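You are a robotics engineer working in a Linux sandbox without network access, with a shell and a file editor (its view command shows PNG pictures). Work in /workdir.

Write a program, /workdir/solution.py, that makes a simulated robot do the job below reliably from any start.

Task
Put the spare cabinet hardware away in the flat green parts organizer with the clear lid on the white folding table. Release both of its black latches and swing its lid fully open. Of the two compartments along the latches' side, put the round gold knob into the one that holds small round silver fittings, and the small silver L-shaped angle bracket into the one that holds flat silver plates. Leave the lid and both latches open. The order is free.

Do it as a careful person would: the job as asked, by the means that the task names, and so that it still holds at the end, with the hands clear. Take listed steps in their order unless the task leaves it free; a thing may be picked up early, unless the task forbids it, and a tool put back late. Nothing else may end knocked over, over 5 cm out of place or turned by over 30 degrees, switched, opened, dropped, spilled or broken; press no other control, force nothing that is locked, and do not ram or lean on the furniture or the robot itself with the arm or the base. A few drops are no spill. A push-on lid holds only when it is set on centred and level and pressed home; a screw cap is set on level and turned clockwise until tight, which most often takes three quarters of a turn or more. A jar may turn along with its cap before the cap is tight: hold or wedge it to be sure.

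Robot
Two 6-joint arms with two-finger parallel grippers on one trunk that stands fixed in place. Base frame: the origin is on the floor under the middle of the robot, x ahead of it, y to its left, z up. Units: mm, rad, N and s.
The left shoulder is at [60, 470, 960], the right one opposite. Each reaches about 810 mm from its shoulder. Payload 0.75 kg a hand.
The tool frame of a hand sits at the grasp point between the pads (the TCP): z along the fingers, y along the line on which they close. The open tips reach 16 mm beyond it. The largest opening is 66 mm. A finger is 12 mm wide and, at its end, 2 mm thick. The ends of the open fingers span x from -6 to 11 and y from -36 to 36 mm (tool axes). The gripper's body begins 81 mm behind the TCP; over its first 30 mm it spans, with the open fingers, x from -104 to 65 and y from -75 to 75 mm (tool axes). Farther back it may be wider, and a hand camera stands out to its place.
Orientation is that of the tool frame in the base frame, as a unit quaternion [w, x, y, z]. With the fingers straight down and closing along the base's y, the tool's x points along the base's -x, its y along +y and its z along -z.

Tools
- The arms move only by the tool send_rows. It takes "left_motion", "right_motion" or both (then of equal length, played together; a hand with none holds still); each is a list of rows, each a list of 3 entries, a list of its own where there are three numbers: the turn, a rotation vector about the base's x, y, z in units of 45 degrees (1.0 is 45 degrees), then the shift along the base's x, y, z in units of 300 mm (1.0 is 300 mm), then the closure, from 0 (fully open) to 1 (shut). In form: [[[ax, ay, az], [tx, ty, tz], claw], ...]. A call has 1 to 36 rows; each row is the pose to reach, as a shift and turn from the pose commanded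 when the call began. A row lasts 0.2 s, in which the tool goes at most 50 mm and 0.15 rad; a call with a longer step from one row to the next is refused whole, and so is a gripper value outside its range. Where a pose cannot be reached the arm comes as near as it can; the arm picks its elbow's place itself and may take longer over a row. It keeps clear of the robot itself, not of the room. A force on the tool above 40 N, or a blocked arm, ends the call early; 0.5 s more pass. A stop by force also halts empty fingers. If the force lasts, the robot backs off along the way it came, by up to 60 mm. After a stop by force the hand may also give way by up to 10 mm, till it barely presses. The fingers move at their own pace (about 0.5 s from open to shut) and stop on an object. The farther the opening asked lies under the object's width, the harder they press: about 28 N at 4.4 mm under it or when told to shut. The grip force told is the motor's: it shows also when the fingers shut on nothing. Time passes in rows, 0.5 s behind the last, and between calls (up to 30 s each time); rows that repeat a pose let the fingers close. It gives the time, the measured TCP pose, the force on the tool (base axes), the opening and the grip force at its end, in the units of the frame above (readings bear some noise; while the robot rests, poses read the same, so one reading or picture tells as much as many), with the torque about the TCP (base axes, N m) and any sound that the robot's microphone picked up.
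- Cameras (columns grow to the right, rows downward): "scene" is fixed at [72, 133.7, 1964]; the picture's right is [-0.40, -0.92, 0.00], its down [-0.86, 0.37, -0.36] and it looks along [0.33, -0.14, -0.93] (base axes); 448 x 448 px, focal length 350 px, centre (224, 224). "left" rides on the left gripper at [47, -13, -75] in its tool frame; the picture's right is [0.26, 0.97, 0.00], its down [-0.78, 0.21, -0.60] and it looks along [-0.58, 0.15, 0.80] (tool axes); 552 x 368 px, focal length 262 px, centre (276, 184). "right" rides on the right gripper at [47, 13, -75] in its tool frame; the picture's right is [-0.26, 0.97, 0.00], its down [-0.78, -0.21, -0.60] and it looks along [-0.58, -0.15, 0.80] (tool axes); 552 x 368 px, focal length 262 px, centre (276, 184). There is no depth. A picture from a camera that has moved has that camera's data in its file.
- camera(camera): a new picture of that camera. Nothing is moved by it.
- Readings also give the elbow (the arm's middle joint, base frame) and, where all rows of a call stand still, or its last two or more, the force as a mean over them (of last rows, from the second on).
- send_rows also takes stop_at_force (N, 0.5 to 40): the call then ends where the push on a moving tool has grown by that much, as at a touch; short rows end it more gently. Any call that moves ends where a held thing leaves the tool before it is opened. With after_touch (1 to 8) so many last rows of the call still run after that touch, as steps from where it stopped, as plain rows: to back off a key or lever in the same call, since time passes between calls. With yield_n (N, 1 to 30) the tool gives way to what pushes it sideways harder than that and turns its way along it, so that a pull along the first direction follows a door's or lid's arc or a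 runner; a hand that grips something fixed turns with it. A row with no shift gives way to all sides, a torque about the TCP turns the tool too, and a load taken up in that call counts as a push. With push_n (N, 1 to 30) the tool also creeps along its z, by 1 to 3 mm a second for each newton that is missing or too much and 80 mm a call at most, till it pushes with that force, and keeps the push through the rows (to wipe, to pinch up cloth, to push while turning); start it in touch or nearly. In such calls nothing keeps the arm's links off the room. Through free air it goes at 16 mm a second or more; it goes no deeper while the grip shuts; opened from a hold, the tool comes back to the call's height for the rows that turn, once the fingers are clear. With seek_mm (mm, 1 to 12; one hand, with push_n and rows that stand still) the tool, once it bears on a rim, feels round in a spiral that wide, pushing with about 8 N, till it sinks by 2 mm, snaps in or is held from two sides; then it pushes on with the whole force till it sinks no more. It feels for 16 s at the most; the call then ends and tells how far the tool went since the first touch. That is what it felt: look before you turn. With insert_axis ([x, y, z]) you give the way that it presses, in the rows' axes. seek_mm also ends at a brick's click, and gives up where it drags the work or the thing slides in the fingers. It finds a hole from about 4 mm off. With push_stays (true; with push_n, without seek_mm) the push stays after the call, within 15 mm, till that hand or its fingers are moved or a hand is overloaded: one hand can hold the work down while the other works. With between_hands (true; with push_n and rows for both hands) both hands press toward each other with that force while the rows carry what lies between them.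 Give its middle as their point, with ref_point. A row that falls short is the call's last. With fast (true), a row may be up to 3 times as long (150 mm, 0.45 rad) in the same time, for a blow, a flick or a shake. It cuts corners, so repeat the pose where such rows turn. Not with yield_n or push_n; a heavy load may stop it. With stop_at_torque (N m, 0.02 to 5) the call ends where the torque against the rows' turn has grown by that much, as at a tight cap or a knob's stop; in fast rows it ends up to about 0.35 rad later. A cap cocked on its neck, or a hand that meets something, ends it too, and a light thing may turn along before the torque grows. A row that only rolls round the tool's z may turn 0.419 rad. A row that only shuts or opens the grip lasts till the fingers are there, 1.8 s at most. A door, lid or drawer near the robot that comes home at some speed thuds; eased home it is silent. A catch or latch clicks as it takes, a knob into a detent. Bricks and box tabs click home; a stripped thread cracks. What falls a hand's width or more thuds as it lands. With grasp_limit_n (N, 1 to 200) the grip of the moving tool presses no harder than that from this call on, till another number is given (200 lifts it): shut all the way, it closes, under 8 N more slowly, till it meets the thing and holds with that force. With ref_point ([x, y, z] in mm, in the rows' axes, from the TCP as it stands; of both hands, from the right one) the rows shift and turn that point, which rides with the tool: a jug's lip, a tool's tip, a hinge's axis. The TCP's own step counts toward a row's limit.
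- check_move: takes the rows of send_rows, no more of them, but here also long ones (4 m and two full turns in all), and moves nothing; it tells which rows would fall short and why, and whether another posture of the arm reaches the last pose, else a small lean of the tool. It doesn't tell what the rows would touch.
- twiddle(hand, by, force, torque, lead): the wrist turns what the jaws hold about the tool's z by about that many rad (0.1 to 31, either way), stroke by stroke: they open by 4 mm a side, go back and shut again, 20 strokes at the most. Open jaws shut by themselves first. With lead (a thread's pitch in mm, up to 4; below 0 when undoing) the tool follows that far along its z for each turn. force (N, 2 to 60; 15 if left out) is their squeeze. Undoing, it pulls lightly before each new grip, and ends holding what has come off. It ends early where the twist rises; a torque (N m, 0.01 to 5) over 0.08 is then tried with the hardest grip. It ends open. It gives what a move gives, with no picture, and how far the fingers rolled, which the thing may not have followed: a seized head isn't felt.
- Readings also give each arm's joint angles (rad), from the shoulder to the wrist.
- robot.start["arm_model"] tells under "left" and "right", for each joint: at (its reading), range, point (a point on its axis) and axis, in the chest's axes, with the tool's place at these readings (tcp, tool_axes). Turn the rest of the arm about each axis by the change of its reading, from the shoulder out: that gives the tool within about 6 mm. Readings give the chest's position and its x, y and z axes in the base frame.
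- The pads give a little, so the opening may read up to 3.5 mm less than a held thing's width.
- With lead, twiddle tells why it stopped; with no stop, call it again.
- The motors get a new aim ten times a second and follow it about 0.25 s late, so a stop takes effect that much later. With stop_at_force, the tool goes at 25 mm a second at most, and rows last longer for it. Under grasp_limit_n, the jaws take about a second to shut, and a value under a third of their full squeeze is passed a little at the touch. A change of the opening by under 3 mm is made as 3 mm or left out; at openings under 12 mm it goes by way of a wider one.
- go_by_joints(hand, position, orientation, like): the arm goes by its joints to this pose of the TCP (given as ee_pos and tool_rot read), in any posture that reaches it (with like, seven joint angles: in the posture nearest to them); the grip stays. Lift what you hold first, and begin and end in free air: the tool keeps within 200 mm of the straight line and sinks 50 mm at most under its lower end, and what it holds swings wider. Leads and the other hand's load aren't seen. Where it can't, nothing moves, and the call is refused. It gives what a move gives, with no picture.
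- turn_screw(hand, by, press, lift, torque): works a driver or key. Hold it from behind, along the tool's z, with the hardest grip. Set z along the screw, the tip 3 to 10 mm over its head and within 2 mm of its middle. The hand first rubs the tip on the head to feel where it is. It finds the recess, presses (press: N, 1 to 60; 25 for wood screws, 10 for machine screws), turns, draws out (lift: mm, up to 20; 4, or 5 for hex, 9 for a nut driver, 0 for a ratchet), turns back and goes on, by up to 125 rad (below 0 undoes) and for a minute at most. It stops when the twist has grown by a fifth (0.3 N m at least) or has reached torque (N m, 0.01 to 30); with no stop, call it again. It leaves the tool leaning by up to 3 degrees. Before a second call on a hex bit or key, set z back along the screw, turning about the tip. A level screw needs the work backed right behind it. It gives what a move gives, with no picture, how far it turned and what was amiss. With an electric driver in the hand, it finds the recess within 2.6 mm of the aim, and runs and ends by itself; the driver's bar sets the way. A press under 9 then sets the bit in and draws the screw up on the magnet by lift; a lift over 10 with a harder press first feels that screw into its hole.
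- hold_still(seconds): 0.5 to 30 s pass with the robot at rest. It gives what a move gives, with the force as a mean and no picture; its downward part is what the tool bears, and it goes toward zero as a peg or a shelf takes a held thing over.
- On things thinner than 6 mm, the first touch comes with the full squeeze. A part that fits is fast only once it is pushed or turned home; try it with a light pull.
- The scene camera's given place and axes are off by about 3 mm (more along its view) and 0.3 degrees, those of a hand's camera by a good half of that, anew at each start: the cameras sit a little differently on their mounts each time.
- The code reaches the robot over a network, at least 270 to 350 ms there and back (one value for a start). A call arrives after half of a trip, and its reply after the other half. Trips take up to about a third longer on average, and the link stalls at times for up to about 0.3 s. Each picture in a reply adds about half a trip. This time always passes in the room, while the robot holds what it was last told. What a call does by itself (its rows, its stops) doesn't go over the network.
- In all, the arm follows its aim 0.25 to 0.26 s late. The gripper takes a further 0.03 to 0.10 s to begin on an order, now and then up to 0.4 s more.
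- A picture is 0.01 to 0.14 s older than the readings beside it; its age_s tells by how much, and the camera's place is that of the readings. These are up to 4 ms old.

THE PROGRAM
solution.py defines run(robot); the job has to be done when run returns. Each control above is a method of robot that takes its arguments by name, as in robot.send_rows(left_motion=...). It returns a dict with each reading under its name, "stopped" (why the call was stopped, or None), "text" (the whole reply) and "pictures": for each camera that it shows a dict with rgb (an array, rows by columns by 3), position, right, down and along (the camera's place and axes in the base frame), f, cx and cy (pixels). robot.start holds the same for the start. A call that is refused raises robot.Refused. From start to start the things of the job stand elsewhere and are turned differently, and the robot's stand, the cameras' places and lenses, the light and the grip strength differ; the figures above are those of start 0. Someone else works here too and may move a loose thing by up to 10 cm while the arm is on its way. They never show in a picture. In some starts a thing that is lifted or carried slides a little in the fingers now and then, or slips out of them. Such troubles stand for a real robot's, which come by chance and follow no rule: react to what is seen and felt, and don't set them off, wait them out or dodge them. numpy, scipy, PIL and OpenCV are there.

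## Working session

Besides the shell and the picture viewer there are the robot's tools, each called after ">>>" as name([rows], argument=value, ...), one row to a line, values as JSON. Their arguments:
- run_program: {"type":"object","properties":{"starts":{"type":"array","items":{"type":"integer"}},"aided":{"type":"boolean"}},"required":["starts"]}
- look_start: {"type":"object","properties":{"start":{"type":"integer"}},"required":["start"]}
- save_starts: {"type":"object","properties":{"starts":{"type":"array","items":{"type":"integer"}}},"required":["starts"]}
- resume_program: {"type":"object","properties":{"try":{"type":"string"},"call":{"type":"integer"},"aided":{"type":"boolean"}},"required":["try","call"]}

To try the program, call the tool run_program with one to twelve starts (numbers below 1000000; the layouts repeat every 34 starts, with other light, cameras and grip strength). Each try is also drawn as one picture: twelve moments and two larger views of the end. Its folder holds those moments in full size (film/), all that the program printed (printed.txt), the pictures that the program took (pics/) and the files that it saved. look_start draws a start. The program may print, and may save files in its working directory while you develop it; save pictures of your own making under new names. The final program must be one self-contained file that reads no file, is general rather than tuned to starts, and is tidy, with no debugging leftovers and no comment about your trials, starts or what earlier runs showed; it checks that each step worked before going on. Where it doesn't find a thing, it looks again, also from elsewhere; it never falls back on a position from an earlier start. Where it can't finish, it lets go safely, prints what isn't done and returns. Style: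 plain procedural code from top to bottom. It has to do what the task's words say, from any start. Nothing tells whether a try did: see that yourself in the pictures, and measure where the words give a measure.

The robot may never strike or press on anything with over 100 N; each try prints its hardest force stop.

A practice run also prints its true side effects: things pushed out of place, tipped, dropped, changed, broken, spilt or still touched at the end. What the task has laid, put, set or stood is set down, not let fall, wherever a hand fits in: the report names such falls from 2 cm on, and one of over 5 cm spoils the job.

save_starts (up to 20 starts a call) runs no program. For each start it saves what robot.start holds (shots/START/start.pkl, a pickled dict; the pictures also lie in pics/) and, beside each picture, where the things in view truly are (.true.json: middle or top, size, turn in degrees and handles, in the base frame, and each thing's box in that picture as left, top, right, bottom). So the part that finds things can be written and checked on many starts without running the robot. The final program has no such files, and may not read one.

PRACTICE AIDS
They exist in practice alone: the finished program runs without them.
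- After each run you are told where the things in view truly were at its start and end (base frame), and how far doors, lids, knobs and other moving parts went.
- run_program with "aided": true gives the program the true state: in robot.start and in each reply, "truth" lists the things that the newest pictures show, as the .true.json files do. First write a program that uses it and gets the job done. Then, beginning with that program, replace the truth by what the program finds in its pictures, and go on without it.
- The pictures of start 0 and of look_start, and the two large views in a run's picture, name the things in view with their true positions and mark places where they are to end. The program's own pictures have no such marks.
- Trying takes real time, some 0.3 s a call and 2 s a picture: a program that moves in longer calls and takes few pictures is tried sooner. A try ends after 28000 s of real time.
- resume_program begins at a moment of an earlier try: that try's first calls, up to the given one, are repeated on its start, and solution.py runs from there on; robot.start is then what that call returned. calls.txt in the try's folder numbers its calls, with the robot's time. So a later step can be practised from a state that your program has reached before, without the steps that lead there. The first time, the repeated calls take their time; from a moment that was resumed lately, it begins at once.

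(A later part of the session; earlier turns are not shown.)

```bash
cd /workdir && sed -n 1101,1620p solution.py
```

```text
    path = solve(hand, path, plan.R, 1)
    if follow(hand, path[1:-1]):
        settle(hand, path[-2], 2.5)
        follow(hand, path[-1:])
    rise(hand, 50)


def take_turn(hand):
    park(OTHER[hand])
    calibrate(hand)


def open_latch(side):
    """Push a latch off the lid and on to its stop, until it is seen to be open."""
    leans, force, pushes, misses = [6.5, 7.5, 5.5, 8, 6.5, 5, 7], 13, 0, 0
    for _ in range(12):
        plan = best_of(plan_spread(hand, side, misses) for hand in HANDS)
        if plan is None:
            make_room()
            continue
        take_turn(plan.hand)
        if over_latch(plan, side, 0) is None:
            track(12)
            misses += 1
            continue
        if now.latch[side] > 10 or not lid_is_shut():
            flatten(plan, side)
            see_latch(plan, side, 60)
            pushes += 1
        elif leans:
            force = np.clip(force + (3 if spread(plan, side, leans.pop(0), force) else -3), 8, 19).item()
            see_latch(plan, side, 45)
        if pushes and now.latch[side] >= 60 - 8 * pushes:
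            return
    raise Trouble("a latch doesn't open")


def check_latches(closely):
    """Push open again any latch that has been brushed; a hand's camera tells that better than the scene's."""
    view = track(4)
    for side, angle in [(side, latch_angle(view, side, now.latch[side])) for side in now.latch]:
        if angle is not None and angle < LATCH_OPEN:
            now.latch[side] = angle
        plan = best_of(plan_spread(hand, side) for hand in HANDS)
        if plan is not None and (closely or now.latch[side] < LATCH_OPEN):
            with suppress(Trouble):
                take_turn(plan.hand)
                see_latch(plan, side, 55)
        if now.latch[side] < LATCH_OPEN:
            open_latch(side)


# ---------------------------------------------------------------- the lid

TAB_PINCH = np.array([166.0, 0, 961])
AJAR, OPEN_ENOUGH, FULLY_OPEN = 6, 98, 105


def on_lid(points, angles):
    """Where points (..., 3) of the shut lid are at each of the angles, as (..., angle, 3)."""
    return np.stack([origin + points @ axes.T for origin, axes in map(lid_frame, angles)], -2)


def lid_angle(view, angles):
    """The angle at which a picture shows the lid's tab; None if it shows it at none of them."""
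    values, shifts = [], now.axes[:, 1] * np.arange(-8, 8.1, 2)[:, None, None]
    for angle in angles:
        marks = outline(view, [(TAB, lid_boxes(angle)[1])])
        values.append(support(view, marks, marks.points + shifts, 0.8).max() if len(marks.kind) > 25 else 0)
    k = np.argmax(values - 0.005 * np.abs(angles - now.lid))
    return angles[k] if values[k] > 0.55 else None


def tip_angle(hand):
    """The angle of a lid that rests on a hand's fingertips."""
    p, R = pose(hand)
    tip = (p + R @ TIP - at(*LID_HINGE)) @ now.axes
    return np.degrees(np.arctan2(tip[2], tip[0]))


def see_lid(doubt):
    """Measure the lid's angle, from above or else with a hand's camera."""
    angles = np.arange(max(now.lid - doubt, 0), min(now.lid + doubt, FULLY_OPEN + 3), 0.5)
    angle = lid_angle(track(10), angles)
    target = on_lid(TAB_PINCH, [now.lid])[0]
    hand = min(HANDS, key=lambda hand: (not now.calibrated[hand], norm(target - SHOULDER[hand])))
    for distance in (280, 380, 200):
        if angle is None:
            goal = plan_view(hand, target, distance, unit(target - SHOULDER[hand] - 400 * Z))
            if goal is not None:
                travel(hand, goal, 0)
                angle = lid_angle(look(hand), angles)
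    return angle


def plan_lift(hand, misses=0):
    """A way to pinch the lid's tab across its width, which nearly fills the open hand, and raise it.

    The hand comes down rolled: one finger passes the tab's end wide and moves up to it, then the other one follows.
    """
    tilt, lead, sense, steps = grid(np.arange(10, 65, 6), [-1, 1], [-1, 1], [0, 1, 2])
    out, across = now.axes[:, 0], now.axes[:, 1]
    level = tool_axes(np.arctan2(sense * across[1], sense * across[0]), np.radians(sense * tilt))
    aside, back = lead[:, None] * across, -level[:, :, 2]
    rolled = turn(np.cross(back, aside), np.radians(15)) @ level
    R = np.stack([rolled] * 4 + [level] * 8, 1)
    angles = np.linspace(0, [20, 28, 36], 6).T
    tab = np.array([on_lid(TAB_PINCH, row) for row in angles])[steps]
    wide, high = np.array([[7, 7, 7, -2, -2], [60, 14, -7, -7, -9]])[:, :, None]
    finger = tab[:, :1] + (30 + wide) * aside[:, None] + high * back[:, None] + 1.5 * out
    way_in = finger - 33 * (lead * sense)[:, None, None] * R[:, :5, :, 1] - apply(R[:, :5], TIP)
    p = tab - 10 * back[:, None] - apply(level, TIP)[:, None]
    p = np.concatenate([way_in, p, p[:, -1:] + 18 * back[:, None] + 22 * unit(tab[:, -1:] - at(*LID_HINGE))], 1)
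    q = solve(hand, p, R)
    cost = 0.008 * (tilt - 24) ** 2 + strain(q).max(1) + 4 * (2 - steps) + np.abs(q[:, 0, 5] - joints(hand)[5])
    cost += 20 * np.maximum(apply(rolled, mount(hand)[1][:, 2])[:, 2] + 0.5, 0) + variety(misses, len(cost))
    k = np.flatnonzero(continuous(q))
    gap = np.minimum(room_gap(hand, q[k], 66, neighbour_boxes(45), FINGERS).min(1) - 8,
                     room_gap(hand, q[k, :6], 66, case_boxes() + lid_boxes(0), FINGERS).min(1) - 6)
    if not np.any(gap > 0):
        return None
    cost[k] += np.where(gap > 0, np.maximum(12 - gap, 0), np.inf)
    k = k[np.argmin(cost[k])]
    return plan_of(hand, cost[k], p[k], R[k])


def lift(plan):
    """Pinch the tab, raise it and let it go."""
    hand = plan.hand
    travel(hand, path_of(plan)[0], 0)
    if sight(hand, 6) is None:
        return
    follow(hand, path_of(plan)[1:2])
    sight(hand, 2)
    path, held = path_of(plan), True
    for q in path[1:6]:
        if held:
            follow(hand, q[None])
            settle(hand, q, 2.5)
            p, R = true_pose(hand, q)
            held = (p - pose(hand)[0]) @ R[:, 2] < 6
    if held:
        grip(hand, 0, grasp_limit_n=16)
        held = 44 < width(hand) < 62
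    if held:
        follow(hand, path[6:-1])
        now.lid = tip_angle(hand) if width(hand) > 30 else AJAR
    grip(hand, 66, grasp_limit_n=200)
    if held:
        follow(hand, path[-1:])
    else:
        reach(hand, pose(hand)[0] - 50 * pose(hand)[1][:, 2])


def plan_swing(hand, last=FULLY_OPEN):
    """A way to push the partly open lid on to an angle, from inside with the shut fingertips."""
    angles = np.linspace(np.interp(now.lid, [12, 20, 80], [7, 11, 71]), last, 9)
    spare = np.interp(now.lid, [12, 20], [6, 20])
    R = attitudes(105, 15, 6)
    k, u, v, share = grid(range(len(R)), [70, 120], [-85, 0, 85], [0, 0.5, 1])
    keep = tilt_of(R)[k] > 40
    k, u, v, share = k[keep], u[keep], v[keep], share[keep]
    R = turn(-now.axes[:, 1], np.radians(share[:, None] * (angles - last))) @ R[k, None]
    into = (R[..., 2] * np.array([lid_frame(angle)[1][:, 2] for angle in angles])).sum(-1)
    keep = into.min(1) > -0.05
    R, u, v = R[keep], u[keep], v[keep]
    tips = on_lid(np.stack([u, v, 0 * u + 950], -1), angles)
    tips = np.concatenate([tips[:, :1] - 60 * R[:, :1, :, 2], tips], 1)
    R = np.concatenate([R[:, :1], R], 1)
    p = tips - apply(R, TIP)
    q = solve(hand, p, R)
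    cost = 0.2 * (120 - u) + 0.05 * np.abs(v) + strain(q).max(1) + 3 * norm(np.diff(q, axis=1)).sum(1)
    cost += 4 * norm(q[:, 0] - PARKED[hand]) + 0.1 * np.maximum(150 - (tips - 215 * R[..., 2])[..., 0].min(1), 0)
    cost[~continuous(q)] = np.inf

    def clear(i):
        gap = room_gap(hand, q[i], 0, neighbour_boxes(45) + organizer_boxes()[:-2]).min(1)
        gap = np.minimum(gap, room_gap(hand, q[i, :2], 0, lid_boxes(now.lid)).min(1)) - spare
        for step, angle in enumerate(angles):
            gap = np.minimum(gap, room_gap(hand, q[i, step + 1], 0, lid_boxes(angle), FINGERS) - 10)
        return gap > 0

    k = first_that(cost, clear, most=1200)
    return None if k is None else plan_of(hand, cost[k], p[k], R[k])


def swing(plan):
    """Push the lid over, and come back the same way."""
    hand, path = plan.hand, path_of(plan)
    travel(hand, path[0], 1)
    if follow(hand, path[1:]):
        settle(hand, path[-1], 4)
    now.lid = np.clip(tip_angle(hand), now.lid, FULLY_OPEN)
    anchor(hand)
    follow(hand, path[np.nanargmin(norm(path - joints(hand)))::-1])


def shut_if_ajar():
    """Press a lid that stands ajar shut again: only so can the organizer be slid, or the tab be pinched anew."""
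    if not AJAR <= now.lid < 60:
        return
    strokes = on_lid(np.stack(grid([60, -10], [-70, 0, 70], [LID_TOP]), -1), np.linspace(now.lid + 15, 0, 6))
    plan = best_of(plan_stroke(points, neighbour_boxes(), 15) for points in strokes)
    if plan is not None:
        take_turn(plan.hand)
        travel(plan.hand, plan.path[0], 1)
        if follow(plan.hand, plan.path[1:]):
            settle(plan.hand, plan.path[-1], 3)
        rise(plan.hand, 55)
        now.lid = 0
        now.lid = see_lid(FULLY_OPEN) or 0
    if not lid_is_shut():
        raise Trouble("the lid is stuck half open")


def open_lid():
    """Raise the lid by its tab and push it over, until it is seen to be fully open."""
    last, swings, misses = FULLY_OPEN - 0.5, 0, 0
    for _ in range(9):
        shut = lid_is_shut()
        plan = best_of(plan_lift(hand, misses) if shut else plan_swing(hand, last) for hand in HANDS)
        if plan is None:
            make_room()
            continue
        take_turn(plan.hand)
        if shut:
            lift(plan)
        else:
            swing(plan)
            swings += 1
        # The hand tells a small angle better than a picture does, unless the lid has left it.
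        angle = see_lid(45)
        if angle is not None and (not shut or abs(angle - now.lid) > 8):
            now.lid = min(angle, FULLY_OPEN)
        if now.lid >= max(FULLY_OPEN - 1 - 2 * swings, OPEN_ENOUGH):
            return
        if lid_is_shut():
            misses += 1
            check_latches(misses > 1)
            make_room()
        elif not shut:
            last = min(last + min(FULLY_OPEN - now.lid, 4), FULLY_OPEN + 5)
    raise Trouble("the lid doesn't open")


# ---------------------------------------------------------------- the knob and the bracket

def loose_things():
    """The two things to put away, how they are pinched, and the ways in which they may lie."""
    knob = SimpleNamespace(name="knob", ways=24, width=31, rest=6, side=1, lies=[
        SimpleNamespace(shape=KNOB, turns=1, scatter=0, low=[-13, -13, 0], high=[13, 13, 27], grip=[0, 0, 23])])
    bracket = SimpleNamespace(name="bracket", ways=2, width=2, rest=12, side=-1, lies=[
        SimpleNamespace(shape=BRACKET, turns=12, scatter=0, low=[-20, -15, 0], high=[20, 15, 40], grip=[-19, 0, 27]),
        SimpleNamespace(shape=TIPPED, turns=1200, scatter=28, low=[-20, -20, 0], high=[20, 20, 30], grip=[-19, 7, 24])])
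    for thing in (knob, bracket):
        thing.spot, thing.lie, thing.levels = None, thing.lies[0], [TABLE]
        thing.seen_elsewhere = thing.cornered = False
    return [knob, bracket]


def thing_box(thing):
    return box(thing.spot[:3], turn(Z, thing.spot[3]), thing.lie.low, thing.lie.high)


def other_things(thing):
    return [thing_box(other) for other in now.things if other is not thing and other.spot is not None]


def standing(thing, spot):
    """The thing as it would be at another spot."""
    return SimpleNamespace(**{**vars(thing), "spot": spot})


def corners_of(thing):
    return placed(block(thing.lie.low, thing.lie.high), thing.spot)


def spot_in(view, thing, radius):
    """Look for a thing in a picture, within a radius of where it was. Returns whether it is found.

    Only a close view of the whole thing tells whether it has tipped over.
    """
    centre = now.origin if thing.spot is None else thing.spot[:3]

    def search(lie, level):
        def allowed(points):
            in_reach = (points[..., 0] > now.edge - 15) & (points[..., 0] < now.edge + 320)
            there = off_organizer(points) & in_reach if level == TABLE else ~off_organizer(points)
            return there & (norm(points[..., :2] - centre[:2]) < radius)

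        return locate([view], lie.shape, allowed, lie.turns, 8, level, lie.scatter)

    for lie in thing.lies if view.close else [thing.lie]:
        spot, area = max((search(lie, level) for level in thing.levels), key=lambda found: found[1])
        whole = np.all(np.abs(project(view, placed(block(lie.low, lie.high), spot)) - view.size / 2) < view.size / 2)
        if area > 170 and (whole or lie is thing.lies[0]):
            thing.spot = spot if lie.turns > 1 or thing.spot is None else np.append(spot[:3], thing.spot[3])
            thing.lie, thing.levels = lie, [spot[2]]
            return True
    return False


def peer(thing, place, distance, radii):
    """Look for a thing from above a place, in widening circles round where it was. Returns whether it is found."""
    hand, inside = "left" if place[1] > -60 else "right", not off_organizer(place)
    take_turn(hand)
    goal = plan_view(hand, np.append(place[:2], RIM if inside else TABLE), distance, between=inside)
    if goal is None:
        return False
    travel(hand, goal, 0)
    view = look(hand)
    return any(spot_in(view, thing, radius) for radius in radii)


def find(thing, view):
    """Find a thing in a scene picture, or else by sweeping round its place with the hands' cameras."""
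    if spot_in(view, thing, 350 if thing.spot is None else 130):
        return
    centre = now.origin + TABLE * Z if thing.spot is None else thing.spot[:3]
    places = np.stack(grid([now.edge + 70, now.edge + 220], centre[1] + np.arange(-320, 321, 160), [TABLE]), -1)
    places = [centre] * 2 * (thing.spot is not None) + list(places[off_organizer(places)])
    if max(thing.levels) > TABLE:
        places += list(at(*grid([-75, 75], [-57, 57], [TABLE])))
    for k, place in enumerate(sorted(places, key=lambda place: norm(place - centre))):
        if peer(thing, place, 260 + 50 * (k % 2), [80, 400]):
            return
    raise Trouble(f"the {thing.name} isn't found")


def plan_grasp(hand, thing, tilt, others):
    """A way to come down on a thing with the fingers leaning by `tilt` about the line on which they close.

    Between the case's walls, or where the thing is cornered, the hand opens less, leans farther and passes closer.
    """
    inside = thing.spot[2] == FLOOR
    leans = np.arange(-30, 31, 10) if inside or thing.cornered else [0, -12, 12]
    opening, spare = (thing.width + 11, -2) if inside or thing.cornered else (thing.width + 25, 4)
    heading, lean = grid(np.arange(thing.ways) * 2 * np.pi / thing.ways, leans)
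    R = tool_axes(thing.spot[3] + heading, np.radians(tilt)) @ turn(X, np.radians(lean))
    back, tall, up = -R[:, :, 2], obstacles(thing.spot[2]), (105 if inside else 55) * Z
    if not inside and box_gap(np.linspace(corners_of(thing), corners_of(thing) + up, 6)[1:], tall).min() < 3:
        return None
    p = placed(thing.lie.grip, thing.spot) + np.stack([50 * back + up - 30 * Z, 40 * back, 0 * back, 0 * back + up], 1)
    q = solve(hand, p, R[:, None])
    cost = strain(q).max(1) + np.abs(q[:, 0, 5]) + 3 * np.abs(q[:, 0, 3]) + 8 * np.maximum(q[:, 0, 4] - 1.7, 0)
    k = np.flatnonzero(continuous(q))
    gap = np.minimum(room_gap(hand, q[k], opening, tall + others).min(1) - spare,
                     room_gap(hand, q[k], opening, neighbour_boxes(35) + organizer_boxes(), FINGERS).min(1) - 6)
    if not np.any(gap > 0):
        return None
    cost[k] += np.where(gap > 0, np.maximum(14 - gap, 0), np.inf) + 0.7 * np.abs(lean[k])
    k = k[np.argmin(cost[k])]
    return SimpleNamespace(cost=cost[k], hand=hand, p=p[k], R=R[k], opening=opening)


def plan_release(grasp, thing, goal, others):
    """A way to set a grasped thing down upright on one of a goal's places."""
    hand, boxes = grasp.hand, obstacles(goal.level) + others
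    corners = corners_of(thing) - thing.spot[:3]
    k, yaw = grid(range(len(goal.places)), np.radians(np.arange(0, 360, 15)))
    spin, places = turn(Z, yaw), goal.places[k]
    R = spin @ grasp.R
    back = np.array([45, 20, 0])[:, None] * (Z - R[:, None, :, 2])
    p = (places + apply(spin, placed(thing.lie.grip, thing.spot) - thing.spot[:3]))[:, None] + back
    q = solve(hand, p, R[:, None])
    cost = goal.dislike[k] + strain(q).max(1) + np.abs(q[:, 0, 5]) + 3 * np.abs(q[:, 0, 3])
    cost[~continuous(q)] = np.inf
    held = (places[:, None] + corners @ inverse(spin))[:, None] + back[:, :, None]

    def clear(i):
        return ((room_gap(hand, q[i], thing.width + 14, boxes).min(1) > 7) & (box_gap(held[i], boxes).min((1, 2)) > 9)
                & (room_gap(hand, q[i], thing.width + 14, neighbour_boxes(35) + organizer_boxes(), FINGERS).min(1) > 7))

    k = first_that(cost, clear)
    if k is None:
        return None
    return plan_of(hand, cost[k], p[k], R[k], spot=np.array([*places[k, :2], goal.level, thing.spot[3] + yaw[k]]))


def plan_carry(thing, goal, others):
    """The cheapest pair of a grasp and a release."""
    best = None
    for tilt in sorted(range(-48, 49, 8), key=abs):
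        for hand in HANDS:
            cost = 0.012 * tilt ** 2
            grasp = plan_grasp(hand, thing, tilt, others) if best is None or cost < best.cost else None
            release = grasp and plan_release(grasp, thing, goal, others)
            if release:
                cost += grasp.cost + release.cost
                best = best_of([best, SimpleNamespace(cost=cost, hand=hand, grasp=grasp, release=release)])
    return best


def compartment(thing):
    """The goal of setting a thing into its compartment."""
    u, v, drop = grid([-24, 0, 24], [-14, 0, 14], [0, 10, 24])
    return SimpleNamespace(places=at(74.5 + u, 57 * thing.side + v, FLOOR + thing.rest + drop), level=FLOOR,
                           dislike=0.2 * np.hypot(u, v) + 0.08 * drop ** 2 + 0.03 * np.abs(u * v))


def in_compartment(thing):
    return np.all(np.abs((thing.spot[:3] - at(74.5, 57 * thing.side, FLOOR)) @ now.axes) < [74, 56, 1])


def lid_top():
    """The goal of setting a thing on the shut lid, where both hands get at it."""
    places = at(*grid(np.arange(-120, 101, 30), np.arange(-84, 85, 28), [LID_TOP]))
    dislike = np.max([norm(places - SHOULDER[hand]) for hand in HANDS], 0) / 3
    return SimpleNamespace(places=places, level=LID_TOP, dislike=dislike - dislike.min())


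def table_place(place):
    return SimpleNamespace(places=place[None], level=TABLE, dislike=np.zeros(1))


def pick(thing, grasp):
    """Close in on a thing by the hand's camera, pinch it and lift it. Returns whether it is in the hand."""
    hand, planned, lie = grasp.hand, thing.spot, thing.lie

    def path():
        spin = turn(Z, thing.spot[3] - planned[3])
        return solve(hand, (grasp.p - planned[:3]) @ spin.T + thing.spot[:3], spin @ grasp.R, 1)

    def shifted():
        return norm(thing.spot[:3] - planned[:3]) > 14 or np.cos(thing.spot[3] - planned[3]) < 0.93

    above = path()[:1]
    travel(hand, above[0], 1 - grasp.opening / 66)
    for step, radius in ((1, 110), (2, 25)):
        missing = not spot_in(look(hand), thing, radius) and not thing.seen_elsewhere
        if missing or shifted() or thing.lie is not lie or np.isnan(path()).any():
            follow(hand, above)
            if missing:
                find(thing, track(4))
                thing.seen_elsewhere = peer(thing, thing.spot[:3], 230, [30]) or not shifted()
            return False
        if step == 2:
            settle(hand, path()[1])
        follow(hand, np.linspace(joints(hand), path()[step], 3)[1:])
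        settle(hand, path()[step], 2.5)
    grip(hand, 0)
    now.loaded[hand], thing.seen_elsewhere, thing.taken_from = thing, False, path()[3]
    if holds(hand):
        follow(hand, path()[3:])
    if holds(hand):
        return True
    lost(thing, hand)
    grip(hand, grasp.opening)
    rise(hand, grasp.p[3, 2] + 10 - pose(hand)[0][2])
    find(thing, track(4))
    return False


def holds(hand):
    """Whether a hand still has its load: empty fingers shut all the way."""
    return bool(now.loaded[hand]) and width(hand) > 0.4


def lost(thing, hand):
    """A thing has left the hand: it lies somewhere below."""
    thing.spot = np.array([*pose(hand)[0][:2], TABLE, thing.spot[3]])
    thing.levels, now.loaded[hand] = [TABLE, LID_TOP if lid_is_shut() else FLOOR], None


def put(thing, release):
    """Take the held thing to its place and let go of it there. Returns whether it is seen to lie there."""
    hand, done = release.hand, 0
    travel(hand, path_of(release)[0])
    if holds(hand) and release.spot[2] > TABLE:
        sight(hand, 2)
    path = path_of(release)
    while holds(hand) and done < len(path):
        if follow(hand, path[done, None]):
            settle(hand, path[done], 2.5)
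        done += 1
    arrived, now.loaded[hand] = holds(hand), None
    if arrived:
        grip(hand, max(thing.width, width(hand)) + 14)
        thing.spot, thing.levels = release.spot, [release.spot[2]]
    else:
        lost(thing, hand)
    anchor(hand)
    if done > 1:
        follow(hand, path[done - 2::-1])
    if not arrived:
        find(thing, track(4))
    elif not spot_in(look(hand), thing, 50) and not spot_in(track(4), thing, 50):
        print(f"The {thing.name} isn't seen where it was set down.")
    return arrived


def draw_out(thing):
    """Draw a thing out of a corner of the case toward the compartment's middle, under the shut fingertips."""
    top = thing.spot[:3] + thing.lie.high[2] * Z
    way = at(*np.sign((top - now.origin) @ now.axes)[:2] * [75, 57], top[2]) - top
    plan = plan_stroke(top + np.array([80 * Z, 10 * Z + 4 * unit(way), way, way + 80 * Z]), obstacles(FLOOR), 1)
    if plan is None:
        return
    take_turn(plan.hand)
    travel(plan.hand, plan.path[0], 1)
    follow(plan.hand, plan.path[1:2])
    settle(plan.hand, plan.path[1])
    if nudge(plan.hand, rows=12, **pressing(4)):
        nudge(plan.hand, way, rows=10, **pressing(4))
    rise(plan.hand, 80)
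    find(thing, track(4))


def carry(thing, goal_of):
    """Take a thing to a goal. Returns False if no hand can."""
    for _ in range(8):
        plan = plan_carry(thing, goal_of(), other_things(thing))
        if plan is None:
            return False
        take_turn(plan.hand)
        if pick(thing, plan.grasp) and put(thing, plan.release):
            return True
    raise Trouble(f"the {thing.name} can't be picked up")
```

```bash
cd /workdir && sed -n 1621,2121p solution.py
```

```text
# ---------------------------------------------------------------- making room

GYRATION = 125.0
OPEN = dict(lid=FULLY_OPEN, latch={-1: 60, 1: 60})


def offset_to(origin, axes):
    """Shift, and turn in degrees, from the organizer's pose to another one."""
    return origin - now.origin, np.degrees(rotvec(axes @ now.axes.T)[2])


def shifted_by(shift, spin):
    """The organizer's pose after a shift and a turn in rad."""
    return dict(origin=now.origin + shift, axes=turn(Z, spin) @ now.axes)


def case_gap():
    """Clearance between the case, with its latches, and the tall things."""
    case = at(*grid(np.arange(-166, 175, 17), np.arange(-121, 122, 22), [900, 960]))
    latches = at(*grid([174 + 0.55 * max(now.latch.values())], np.arange(-85, 86, 17), [945]))
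    return box_gap(np.vstack([case, latches]), neighbour_boxes()[1:]).min()


def lid_gap(angle):
    lid = np.stack(grid(np.arange(-160, 170, 12), np.arange(-120, 121, 12), [LID_TOP]), -1)
    return box_gap(on_lid(lid, [angle]), neighbour_boxes()[1:]).min()


def gap_after(shift, spin):
    return supposing(lambda: min(case_gap(), lid_gap(now.lid)), **shifted_by(shift, spin))


def next_leg(shift, yaw):
    """The first leg of a slide: where the straight way is tight, the turn is made at a place with more room."""
    goal = np.array([shift[0], shift[1], GYRATION * np.radians(yaw)])
    need = min(gap_after(shift, np.radians(yaw)), 8 if lid_is_shut() else 20) - 2
    places = [distance * turn(Z, k * np.pi / 6) @ X for distance in (25, 45, 65, 85) for k in range(12)]

    def cost(way):
        legs = list(zip([0 * Z] + way, way))
        poses = np.concatenate([np.linspace(a, b, int(norm(b - a) / 14) + 2)[1:] for a, b in legs])
        tight = sum(max(need - gap_after(p * [1, 1, 0], p[2] / GYRATION), 0) for p in poses)
        overhang = now.edge + 70 - now.origin[0] - poses[:, 0].min()
        return sum(10 + 0.15 * norm(b - a) for a, b in legs) + 1.5 * tight + 2 * max(overhang, 0)

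    ways = [[goal], [goal * Z, goal]] + [[place, place + goal * Z, goal] for place in places]
    leg = min(ways, key=cost)[0]
    leg /= max(1, abs(np.degrees(leg[2] / GYRATION)) / 25, norm(leg[:2]) / 70)
    return leg * [1, 1, 0], leg[2] / GYRATION


def plan_drag(hand, origin, axes):
    """A point by which a hand can draw the organizer toward a pose.

    Under fingertips on the shut lid it swings round like a trailer. Pinched by a divider, it can also be
    turned with the hand, as far as the grip is firm.
    """
    shut, (shift, yaw) = lid_is_shut(), offset_to(origin, axes)
    if shut:
        u, v, z = grid(np.arange(-125, 126, 25), np.arange(-90, 91, 30), [LID_TOP])
        R = attitudes(40, 10, 8)
        i, k = grid(range(len(u)), range(len(R)))
        R = R[k]
    else:
        u, v, z = np.array([[u, 0, 926] for u in (-90, -65, -35, 35, 75, 115)]
                           + [[-2, v, 926] for v in (-82, -35, 35, 82)]).T
        i, tilt, sense = grid(range(len(u)), np.radians(np.arange(-40, 41, 10)), [0, np.pi])
        R = tool_axes(rotvec(now.axes)[2] + sense + np.pi / 2 * (v[i] == 0), tilt)
    start = at(u, v, z)
    way, arm = origin + np.stack([u, v, z], -1) @ axes.T - start, start - at(0, 0, z)
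    spin = np.cross(arm, way)[:, 2] / (GYRATION ** 2 + norm(arm) ** 2)
    forced = (0 if shut else now.firmness) * (np.radians(yaw) - spin)
    spin, twist = spin + forced, (not shut) * (spin + forced)
    glide = way + arm - apply(turn(Z, spin), arm)
    cost = np.hypot(norm(glide - shift), GYRATION * (spin - np.radians(yaw))) + 0.2 * GYRATION * np.abs(forced)
    cost -= 0.03 * (arm * unit(way + 1e-6)).sum(-1)
    for share in (0.5, 1):
        cost += [1.5 * max(8 - gap_after(share * a, share * b), 0) for a, b in zip(glide, spin)]
    cost[np.minimum(start, start + way)[:, 0] < now.edge + 15] = np.inf
    R = turn(Z, twist[:, None] * [0, 0, 1, 1])[i] @ R[:, None]
    p = on_tip(np.stack([start + 55 * Z, start, start + way, start + way + 55 * Z], 1)[i], R)
    q = solve(hand, p, R)
    cost = cost[i] + 0.004 * tilt_of(R[:, 0]) ** 2 + strain(q).max(1) + np.abs(q[:, 0, 5] - joints(hand)[5])
    cost[~continuous(q)] = np.inf

    def clear(j):
        centres, radii = body(hand, q[j], 30)
        # At the end of the way, the organizer and its lid have moved along.
        from_end = centres[:, 2:] - now.origin - glide[i[j], None, None]
        centres[:, 2:] = now.origin + from_end @ turn(Z, spin[i[j], None])
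        return ((room_gap(hand, q[j], 30, neighbour_boxes()).min(1) > 18)
                & ((box_gap(centres, organizer_boxes()) - radii)[..., FINGERS:].min((1, 2)) > 12))

    k = first_that(cost, clear)
    if k is not None:
        return plan_of(hand, cost[k], p[k], R[k], way=p[k, 2] - p[k, 1],
                       twist=twist[i[k]], glide=glide[i[k]], spin=spin[i[k]])
    return None


def plan_leg(shift, spin):
    """The drag that gains most for its cost: over a whole leg of a slide, or over a part of it."""
    best = None
    for share in (1, 0.6, 0.3):
        if best is None or best.cost > 15 / share:
            plan = best_of(plan_drag(hand, **shifted_by(share * shift, share * spin)) for hand in HANDS)
            if plan is not None:
                plan.cost = (plan.cost + 10) / share
            best = best_of([best, plan])
    return best


def drag(plan):
    """Press on the lid, or pinch a divider, and move the hand until it has gone the planned way."""
    hand, shut = plan.hand, lid_is_shut()
    options = pressing(9) if shut else {}
    travel(hand, path_of(plan)[0], 1 if shut else 1 - 30 / 66)
    follow(hand, path_of(plan, 4 * Z)[1:2])
    nudge(hand, rows=6, claw=1, **options)
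    goal, attitude = pose(hand)[0] + plan.way, turn(Z, plan.twist) @ pose(hand)[1]
    for _ in range(4):
        way = (goal - pose(hand)[0]) * [1, 1, 0]
        twist = 0 if shut else rotvec(attitude @ pose(hand)[1].T)[2]
        size = norm(way) + GYRATION * abs(twist)
        if size < 3 or width(hand) > 5.5 or not nudge(hand, way, twist * Z, int(size / 8) + 2, **options):
            break
    if width(hand) > 5.5:
        now.firmness = 0.3
    if not shut:
        nudge(hand, rows=2, claw=1 - 30 / 66)
    shift_organizer(*plan.glide[:2], plan.spin)
    rise(hand, 55)
    if not shut:
        sight_from_above(look("scene"), 8, 0.6)


def slide(origin, axes, far_enough=lambda: False):
    """Slide the organizer over the table to a pose, in moderate steps."""
    shift, yaw = offset_to(origin, axes)
    for _ in range(5 + int(abs(yaw) / 15 + norm(shift) / 50)):
        if norm(shift) < 5 and abs(yaw) < 2.5 or far_enough():
            return
        plan = plan_leg(*next_leg(shift, yaw))
        if plan is None:
            return
        take_turn(plan.hand)
        drag(plan)
        track(8)
        shift, yaw = offset_to(origin, axes)


def cost_of(plans):
    plan = best_of(plans)
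    return np.inf if plan is None else plan.cost


def standing_costs():
    """Costs of the organizer's pose as such: near the tall things, the table's edge, or far from its home."""
    gap = case_gap()
    yield np.inf if gap < 4 else max(14 - gap, 0)
    gap = lid_gap(FULLY_OPEN)
    yield 1.2 * max(22 - gap, 0) + 6 * max(8 - gap, 0)
    yield 3 * max(now.edge + 75 - now.origin[0], 0)
    shift, yaw = offset_to(*now.home)
    yield 0.5 * max(norm(shift) - 30, 0) + max(abs(yaw) - 15, 0)


def release_cost(thing, hand):
    """Least cost for a hand of setting a thing into its compartment, wherever it may come from."""
    best = np.inf
    for tilt in (0, 16, -16, 32, -32, 40, -40):
        if 0.012 * tilt ** 2 < best:
            grasp = SimpleNamespace(hand=hand, R=tool_axes(thing.spot[3], np.radians(tilt)))
            best = min(best, 0.012 * tilt ** 2 + cost_of([plan_release(grasp, thing, compartment(thing), [])]))
    return best


def in_the_way(thing):
    return thing.spot[2] == LID_TOP or box_gap(corners_of(thing), case_boxes()).min() < 14


def working_costs():
    """Costs of the steps that are left, with the organizer where it stands."""
    yield from standing_costs()
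    for side in now.latch:
        if now.latch[side] < LATCH_OPEN:
            yield 2 * max(now.edge - 12 - at(130, side * LATCH_V, 0)[0], 0)
            yield cost_of(plan_spread(hand, side) for hand in HANDS)
    if lid_is_shut():
        yield cost_of(plan_lift(hand) for hand in HANDS)
    for thing in now.things:
        yield 15 * in_the_way(thing)
        yield supposing(lambda: min(release_cost(thing, hand) + 25 * (norm(thing.spot[:3] - SHOULDER[hand]) > 640)
                                    for hand in HANDS), **OPEN)
    if now.lid < FULLY_OPEN - 3:
        yield supposing(lambda: 0.2 * cost_of(plan_swing(hand) for hand in HANDS), lid=max(now.lid, 20))


def best_pose(costs):
    """The pose near its home at which some costs, and that of sliding the organizer there, are least."""
    def total(origin, axes, bound):
        shift, yaw = offset_to(origin, axes)
        value = 12 * (origin is not now.origin) + 0.12 * norm(shift) + 0.4 * abs(yaw)

        def add_up(value=value):
            for cost in costs():
                value += cost
                if value >= bound:
                    break
            return value

        return value if value >= bound else supposing(add_up, origin=origin, axes=axes)

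    best = total(now.origin, now.axes, np.inf), now.origin, now.axes
    rounds = [(grid([0, 22, 38, 56], np.arange(0, 360, 45), [0, -14, 14, -28, 28]), now.home),
              (grid([40, 68], np.arange(0, 360, 45), [-42, 42, -56, 56]), now.home),
              (grid([0, 9], np.arange(0, 360, 60), [0, -6, 6]), None)]
    for moves, centre in rounds:
        origin, axes = centre or best[1:]
        for distance, heading, yaw in sorted(zip(*moves), key=lambda move: abs(move[2])):
            if distance or not heading:
                trial = origin + distance * turn(Z, np.radians(heading)) @ axes[:, 0], turn(Z, np.radians(yaw)) @ axes
                best = min(best, (total(*trial, best[0]), *trial), key=lambda found: found[0])
    return best[1:]


def table_views(hand):
    """Close views of the table on a hand's own side; they are taken once."""
    if hand not in now.table_views:
        now.table_views[hand] = []
        take_turn(hand)
        for x in (120, 250):
            goal = plan_view(hand, np.array([now.edge + x, SHOULDER[hand][1], TABLE]), 380,
                             extra=lambda R: 60 * np.abs(apply(R, mount(hand)[1][:, 0])[:, 0]))
            if goal is not None:
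                travel(hand, goal, 0)
                now.table_views[hand].append(look(hand))
    return now.table_views[hand]


def bare_places(views):
    """Places on the table, how far from bare it looks round each, and how far away large unknown things are."""
    x, y = np.meshgrid(np.arange(now.edge - 20, now.edge + 480, 3.0), np.arange(-900, 900, 3.0))
    points = np.stack([x, y, 0 * x + TABLE], -1)
    known = grown(organizer_boxes() + neighbour_boxes()[1:], 20)
    disc = cv2.getStructuringElement(cv2.MORPH_ELLIPSE, (19, 19))
    marked, large = np.full(x.shape, np.nan), np.zeros(x.shape, np.uint8)
    for view in views:
        pixels = project(view, points)
        unhidden = np.isinf(ray_depths(view, pixels.reshape(-1, 2), known).min(-1)).reshape(x.shape)
        seen = in_sight(view, points) & unhidden
        light, coloured = sample(view.light, pixels), 1 - sample(tint(view, "white"), pixels)
        rough = np.abs(cv2.GaussianBlur(light, (0, 0), 0.7) - cv2.GaussianBlur(light, (0, 0), 4))
        marked = np.where(seen, np.fmax(marked, np.maximum(coloured, np.clip(rough / 0.06 - 0.5, 0, 1))), marked)
        large |= cv2.morphologyEx(np.uint8(seen & (coloured > 0.9) & (x > now.edge + 30)), cv2.MORPH_OPEN, disc)
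    marked = cv2.filter2D(np.nan_to_num(marked, nan=1), -1, disc / disc.sum())
    apart = 3 * cv2.distanceTransform(1 - large, cv2.DIST_L2, 3)
    return points[::5, ::5].reshape(-1, 3), marked[::5, ::5].ravel(), apart[::5, ::5].ravel()


def delivery_cost(thing, others, final):
    """Cost of putting a thing away once the organizer is in its final state, which must leave the thing alone."""
    def question():
        return np.inf if in_the_way(thing) else min(cost_of([plan_carry(thing, compartment(thing), others)]), 200)

    return supposing(question, **final)


def transfer_cost(thing, place, others):
    """Cost of bringing a thing to a place on the table: at once, or by way of the lid."""
    if plan_carry(thing, table_place(place), others):
        return 0
    halfway = standing(thing, np.array([*now.origin[:2], LID_TOP, thing.spot[3]]))
    by_lid = lid_is_shut() and thing.spot[2] == TABLE and plan_carry(halfway, table_place(place), others)
    return 25 if by_lid else np.inf


def better_place(thing, view, final):
    """A bare place on the table from which a thing can be put away, and what it costs."""
    releases = {hand: supposing(lambda: release_cost(thing, hand), **final) for hand in HANDS}
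    hands = [hand for hand in HANDS if releases[hand] < min(releases.values()) + 25]
    places, marked, apart = bare_places([view] + [close for hand in hands for close in table_views(hand)])
    others = other_things(thing)
    room = np.minimum(box_gap(places + 70 * Z, organizer_boxes()), box_gap(places + 20 * Z, others) - 10)
    room = np.minimum(room, supposing(lambda: box_gap(places + 70 * Z, organizer_boxes()), **final))
    over = supposing(lambda: box_gap(places + 220 * Z, organizer_boxes() + neighbour_boxes()[1:]), **final)
    cost = (150 * marked + 0.5 * np.maximum(70 - room, 0) + 0.3 * np.maximum(110 - over, 0)
            + 0.4 * np.maximum(130 - apart, 0) + 0.4 * np.maximum(now.edge + 65 - places[:, 0], 0)
            + 0.03 * norm(places - thing.spot[:3]))
    cost[(marked > 0.2) | (room < 40) | (places[:, 0] < now.edge + 35)] = np.inf
    least = cost + np.min([releases[hand] + 0.2 * np.maximum(norm(places - SHOULDER[hand]) - 540, 0)
                           for hand in HANDS], 0)
    best = np.inf, None
    for _ in range(16):
        k = np.argmin(least)
        if least[k] >= best[0]:
            break
        yaws = (0, np.pi / 2)[:min(thing.lie.turns, 2)]
        delivery = min(delivery_cost(standing(thing, np.append(places[k], yaw)), others, final) for yaw in yaws)
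        value = cost[k] + delivery + transfer_cost(thing, places[k], others)
        best = min(best, (value, places[k]), key=lambda found: found[0])
        least[norm(places - places[k]) < 40] = np.inf
    return best


def back_off(thing):
    """Slide the organizer away from a thing that it keeps the hands from."""
    def costs():
        yield next(standing_costs())
        yield np.inf if box_gap(corners_of(thing), case_boxes()).min() < 10 else 0
        if lid_is_shut():
            yield 2 * cost_of(plan_grasp(hand, thing, tilt, other_things(thing))
                              for hand in HANDS for tilt in (0, -16, 16))
        else:
            yield from standing_costs()
            yield cost_of([plan_carry(thing, compartment(thing), other_things(thing))])

    slide(*best_pose(costs))


def clear_away(thing, final):
    """Move a thing that would be in the organizer's way, or out of reach, to a better place."""
    for _ in range(5):
        cost = delivery_cost(thing, other_things(thing), final)
        if cost < 50:
            return
        value, place = better_place(thing, track(4), final)
        if value >= cost:
            break
        if not carry(thing, lambda: table_place(place)) and not (lid_is_shut() and carry(thing, lid_top)):
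            back_off(thing)
    if thing.spot[2] == LID_TOP:
        raise Trouble(f"the {thing.name} can't be taken off the lid")


def make_room():
    """Bring the organizer, and the things beside it, to where the steps that are left can be done."""
    shut_if_ajar()
    view = track(8)
    for thing in now.things:
        find(thing, view)
    origin, axes = best_pose(working_costs)
    if lid_is_shut():
        for thing in now.things:
            clear_away(thing, dict(origin=origin, axes=axes, **OPEN))
    slide(origin, axes)


# ---------------------------------------------------------------- the job

def seen_floor(view, side):
    """Points just over a front compartment's floor that a picture shows past the walls."""
    points = at(*grid(np.arange(20, 131, 2.0), side * np.arange(16, 99, 2.0), [FLOOR + 8]))
    rim = (on_level(view, project(view, points), RIM) - at(74.5, 57 * side, RIM)) @ now.axes
    return points[in_sight(view, points) & np.all(np.abs(rim[:, :2]) < [71, 54], -1)]


def tell_compartments(view):
    """The plates cover much more of their compartment's floor with silver than the round fittings do."""
    silver = {}
    for side in (-1, 1):
        shine = sample(view.light - 3 * view.green, project(view, seen_floor(view, side)))
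        silver[side] = np.percentile(shine, 78) - np.percentile(shine, 45) if len(shine) > 300 else 0
    knob, bracket = now.things
    bracket.side = max(silver, key=silver.get)
    knob.side = -bracket.side


def put_away(thing):
    """Carry a thing to its compartment; where no hand can, look at it closely, and then make it easier to get at."""
    for attempt in range(7):
        thing.cornered = attempt > 2
        carried = carry(thing, lambda: compartment(thing))
        if in_compartment(thing):
            now.things = [other for other in now.things if other is not thing]
            return
        if carried:
            continue
        if attempt == 0:
            peer(thing, thing.spot[:3], 230, [40, 130])
        elif thing.spot[2] == FLOOR:
            draw_out(thing)
        elif attempt % 2:
            clear_away(thing, {})
        else:
            back_off(thing)
    raise Trouble(f"no hand can bring the {thing.name} to its compartment")


def out_of_place(margin=0):
    shift, yaw = offset_to(*(now.home or (now.origin, now.axes)))
    return bool(norm(shift) > 44 - margin or abs(yaw) > 26 - margin)


def set_back():
    """Slide the organizer back toward where it stood, if it has got too far from there."""
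    def costs():
        yield from standing_costs()
        shift, yaw = offset_to(*now.home)
        yield 10 * max(norm(shift) - 34, 0) + 10 * max(abs(yaw) - 20, 0) + abs(offset_to(*present)[1])

    for _ in range(2):
        if now.home is not None:
            track(6)
        if not out_of_place():
            return
        shut_if_ajar()
        present = now.origin, now.axes
        slide(*best_pose(costs), lambda: not out_of_place(3) and lid_gap(now.lid) > 5)


def check_lid():
    """Sliding the organizer may have let its lid sink back."""
    angle = see_lid(12) or see_lid(FULLY_OPEN)
    now.lid = now.lid if angle is None else min(angle, FULLY_OPEN)
    if now.lid < OPEN_ENOUGH:
        raise Trouble("the lid hasn't stayed open")


def get_bearings():
    """Find the organizer and what stands round it, and keep its pose as its home."""
    view = look("scene")
    if not find_organizer(view):
        for hand in HANDS:
            follow(hand, PARKED[hand][None])
        raise Trouble("the organizer isn't found")
    survey(view, now.beside)
    now.home = now.origin, now.axes


def do_job():
    """Do whatever is left of the job."""
    if now.home is None:
        get_bearings()
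    if len(now.things) == 2:
        tell_compartments(track(4))
    if lid_is_shut() and min(now.latch.values()) < 30:
        make_room()
        for side in (1, -1):
            if now.latch[side] < 30:
                open_latch(side)
    if now.lid < OPEN_ENOUGH:
        make_room()
        open_lid()
    view = track(4)
    if len(now.things) == 2:
        tell_compartments(view)
    for thing in now.things:
        find(thing, view)
    for thing in sorted(now.things, key=lambda thing: delivery_cost(thing, other_things(thing), {})):
        put_away(thing)
    for closely in (True, False):
        check_latches(closely)
        set_back()
    check_lid()
    track(4)


def let_go(hand):
    """Set down whatever a hand holds, if it can where it took it; open the fingers and lift them clear."""
    thing = now.loaded[hand]
    if thing:
        with suppress(Trouble):
            travel(hand, thing.taken_from)
        nudge(hand, (TABLE - pose(hand)[0][2]) * Z, stop_at_force=15)
        lost(thing, hand)
    nudge(hand, rows=3, claw=max(1 - (width(hand) + 16) / 66, 0))
    rise(hand, max(1040 - pose(hand)[0][2], 0))


def left_undone():
    left = [f"the {thing.name} isn't put away" for thing in now.things]
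    left += ["a latch isn't open" for angle in now.latch.values() if angle < 35]
    left += ["the lid isn't fully open"] * bool(now.lid < OPEN_ENOUGH)
    return left + ["the organizer isn't back in its place"] * out_of_place()


def set_up(robot):
    now.robot, now.reading = robot, robot.start
    now.offset, now.bias = ({hand: np.zeros(size) for hand in HANDS} for size in (3, 6))
    now.adrift, now.calibrated, now.loaded = (dict.fromkeys(HANDS, value) for value in (False, False, None))
    now.aim, now.claw = {hand: joints(hand) for hand in HANDS}, dict.fromkeys(HANDS, 0.0)
    now.latch, now.lid, now.things, now.table_views = {-1: 0.0, 1: 0.0}, 0.0, loose_things(), {}
    now.origin, now.axes, now.home, now.firmness = 0 * Z, np.eye(3), None, 1.0
    now.random = np.random.default_rng(0)
    now.beside = view_of("left", robot.start["pictures"]["left"])


def run(robot):
    set_up(robot)
    for step in [do_job] * 4 + [set_back] * 2:
        try:
            step()
            break
        except Exception as trouble:
            print(f"Setback: {trouble}.")
            for hand in HANDS:
                with suppress(robot.Refused):
                    let_go(hand)
    for what in left_undone():
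        print(f"Not done: {what}.")
```

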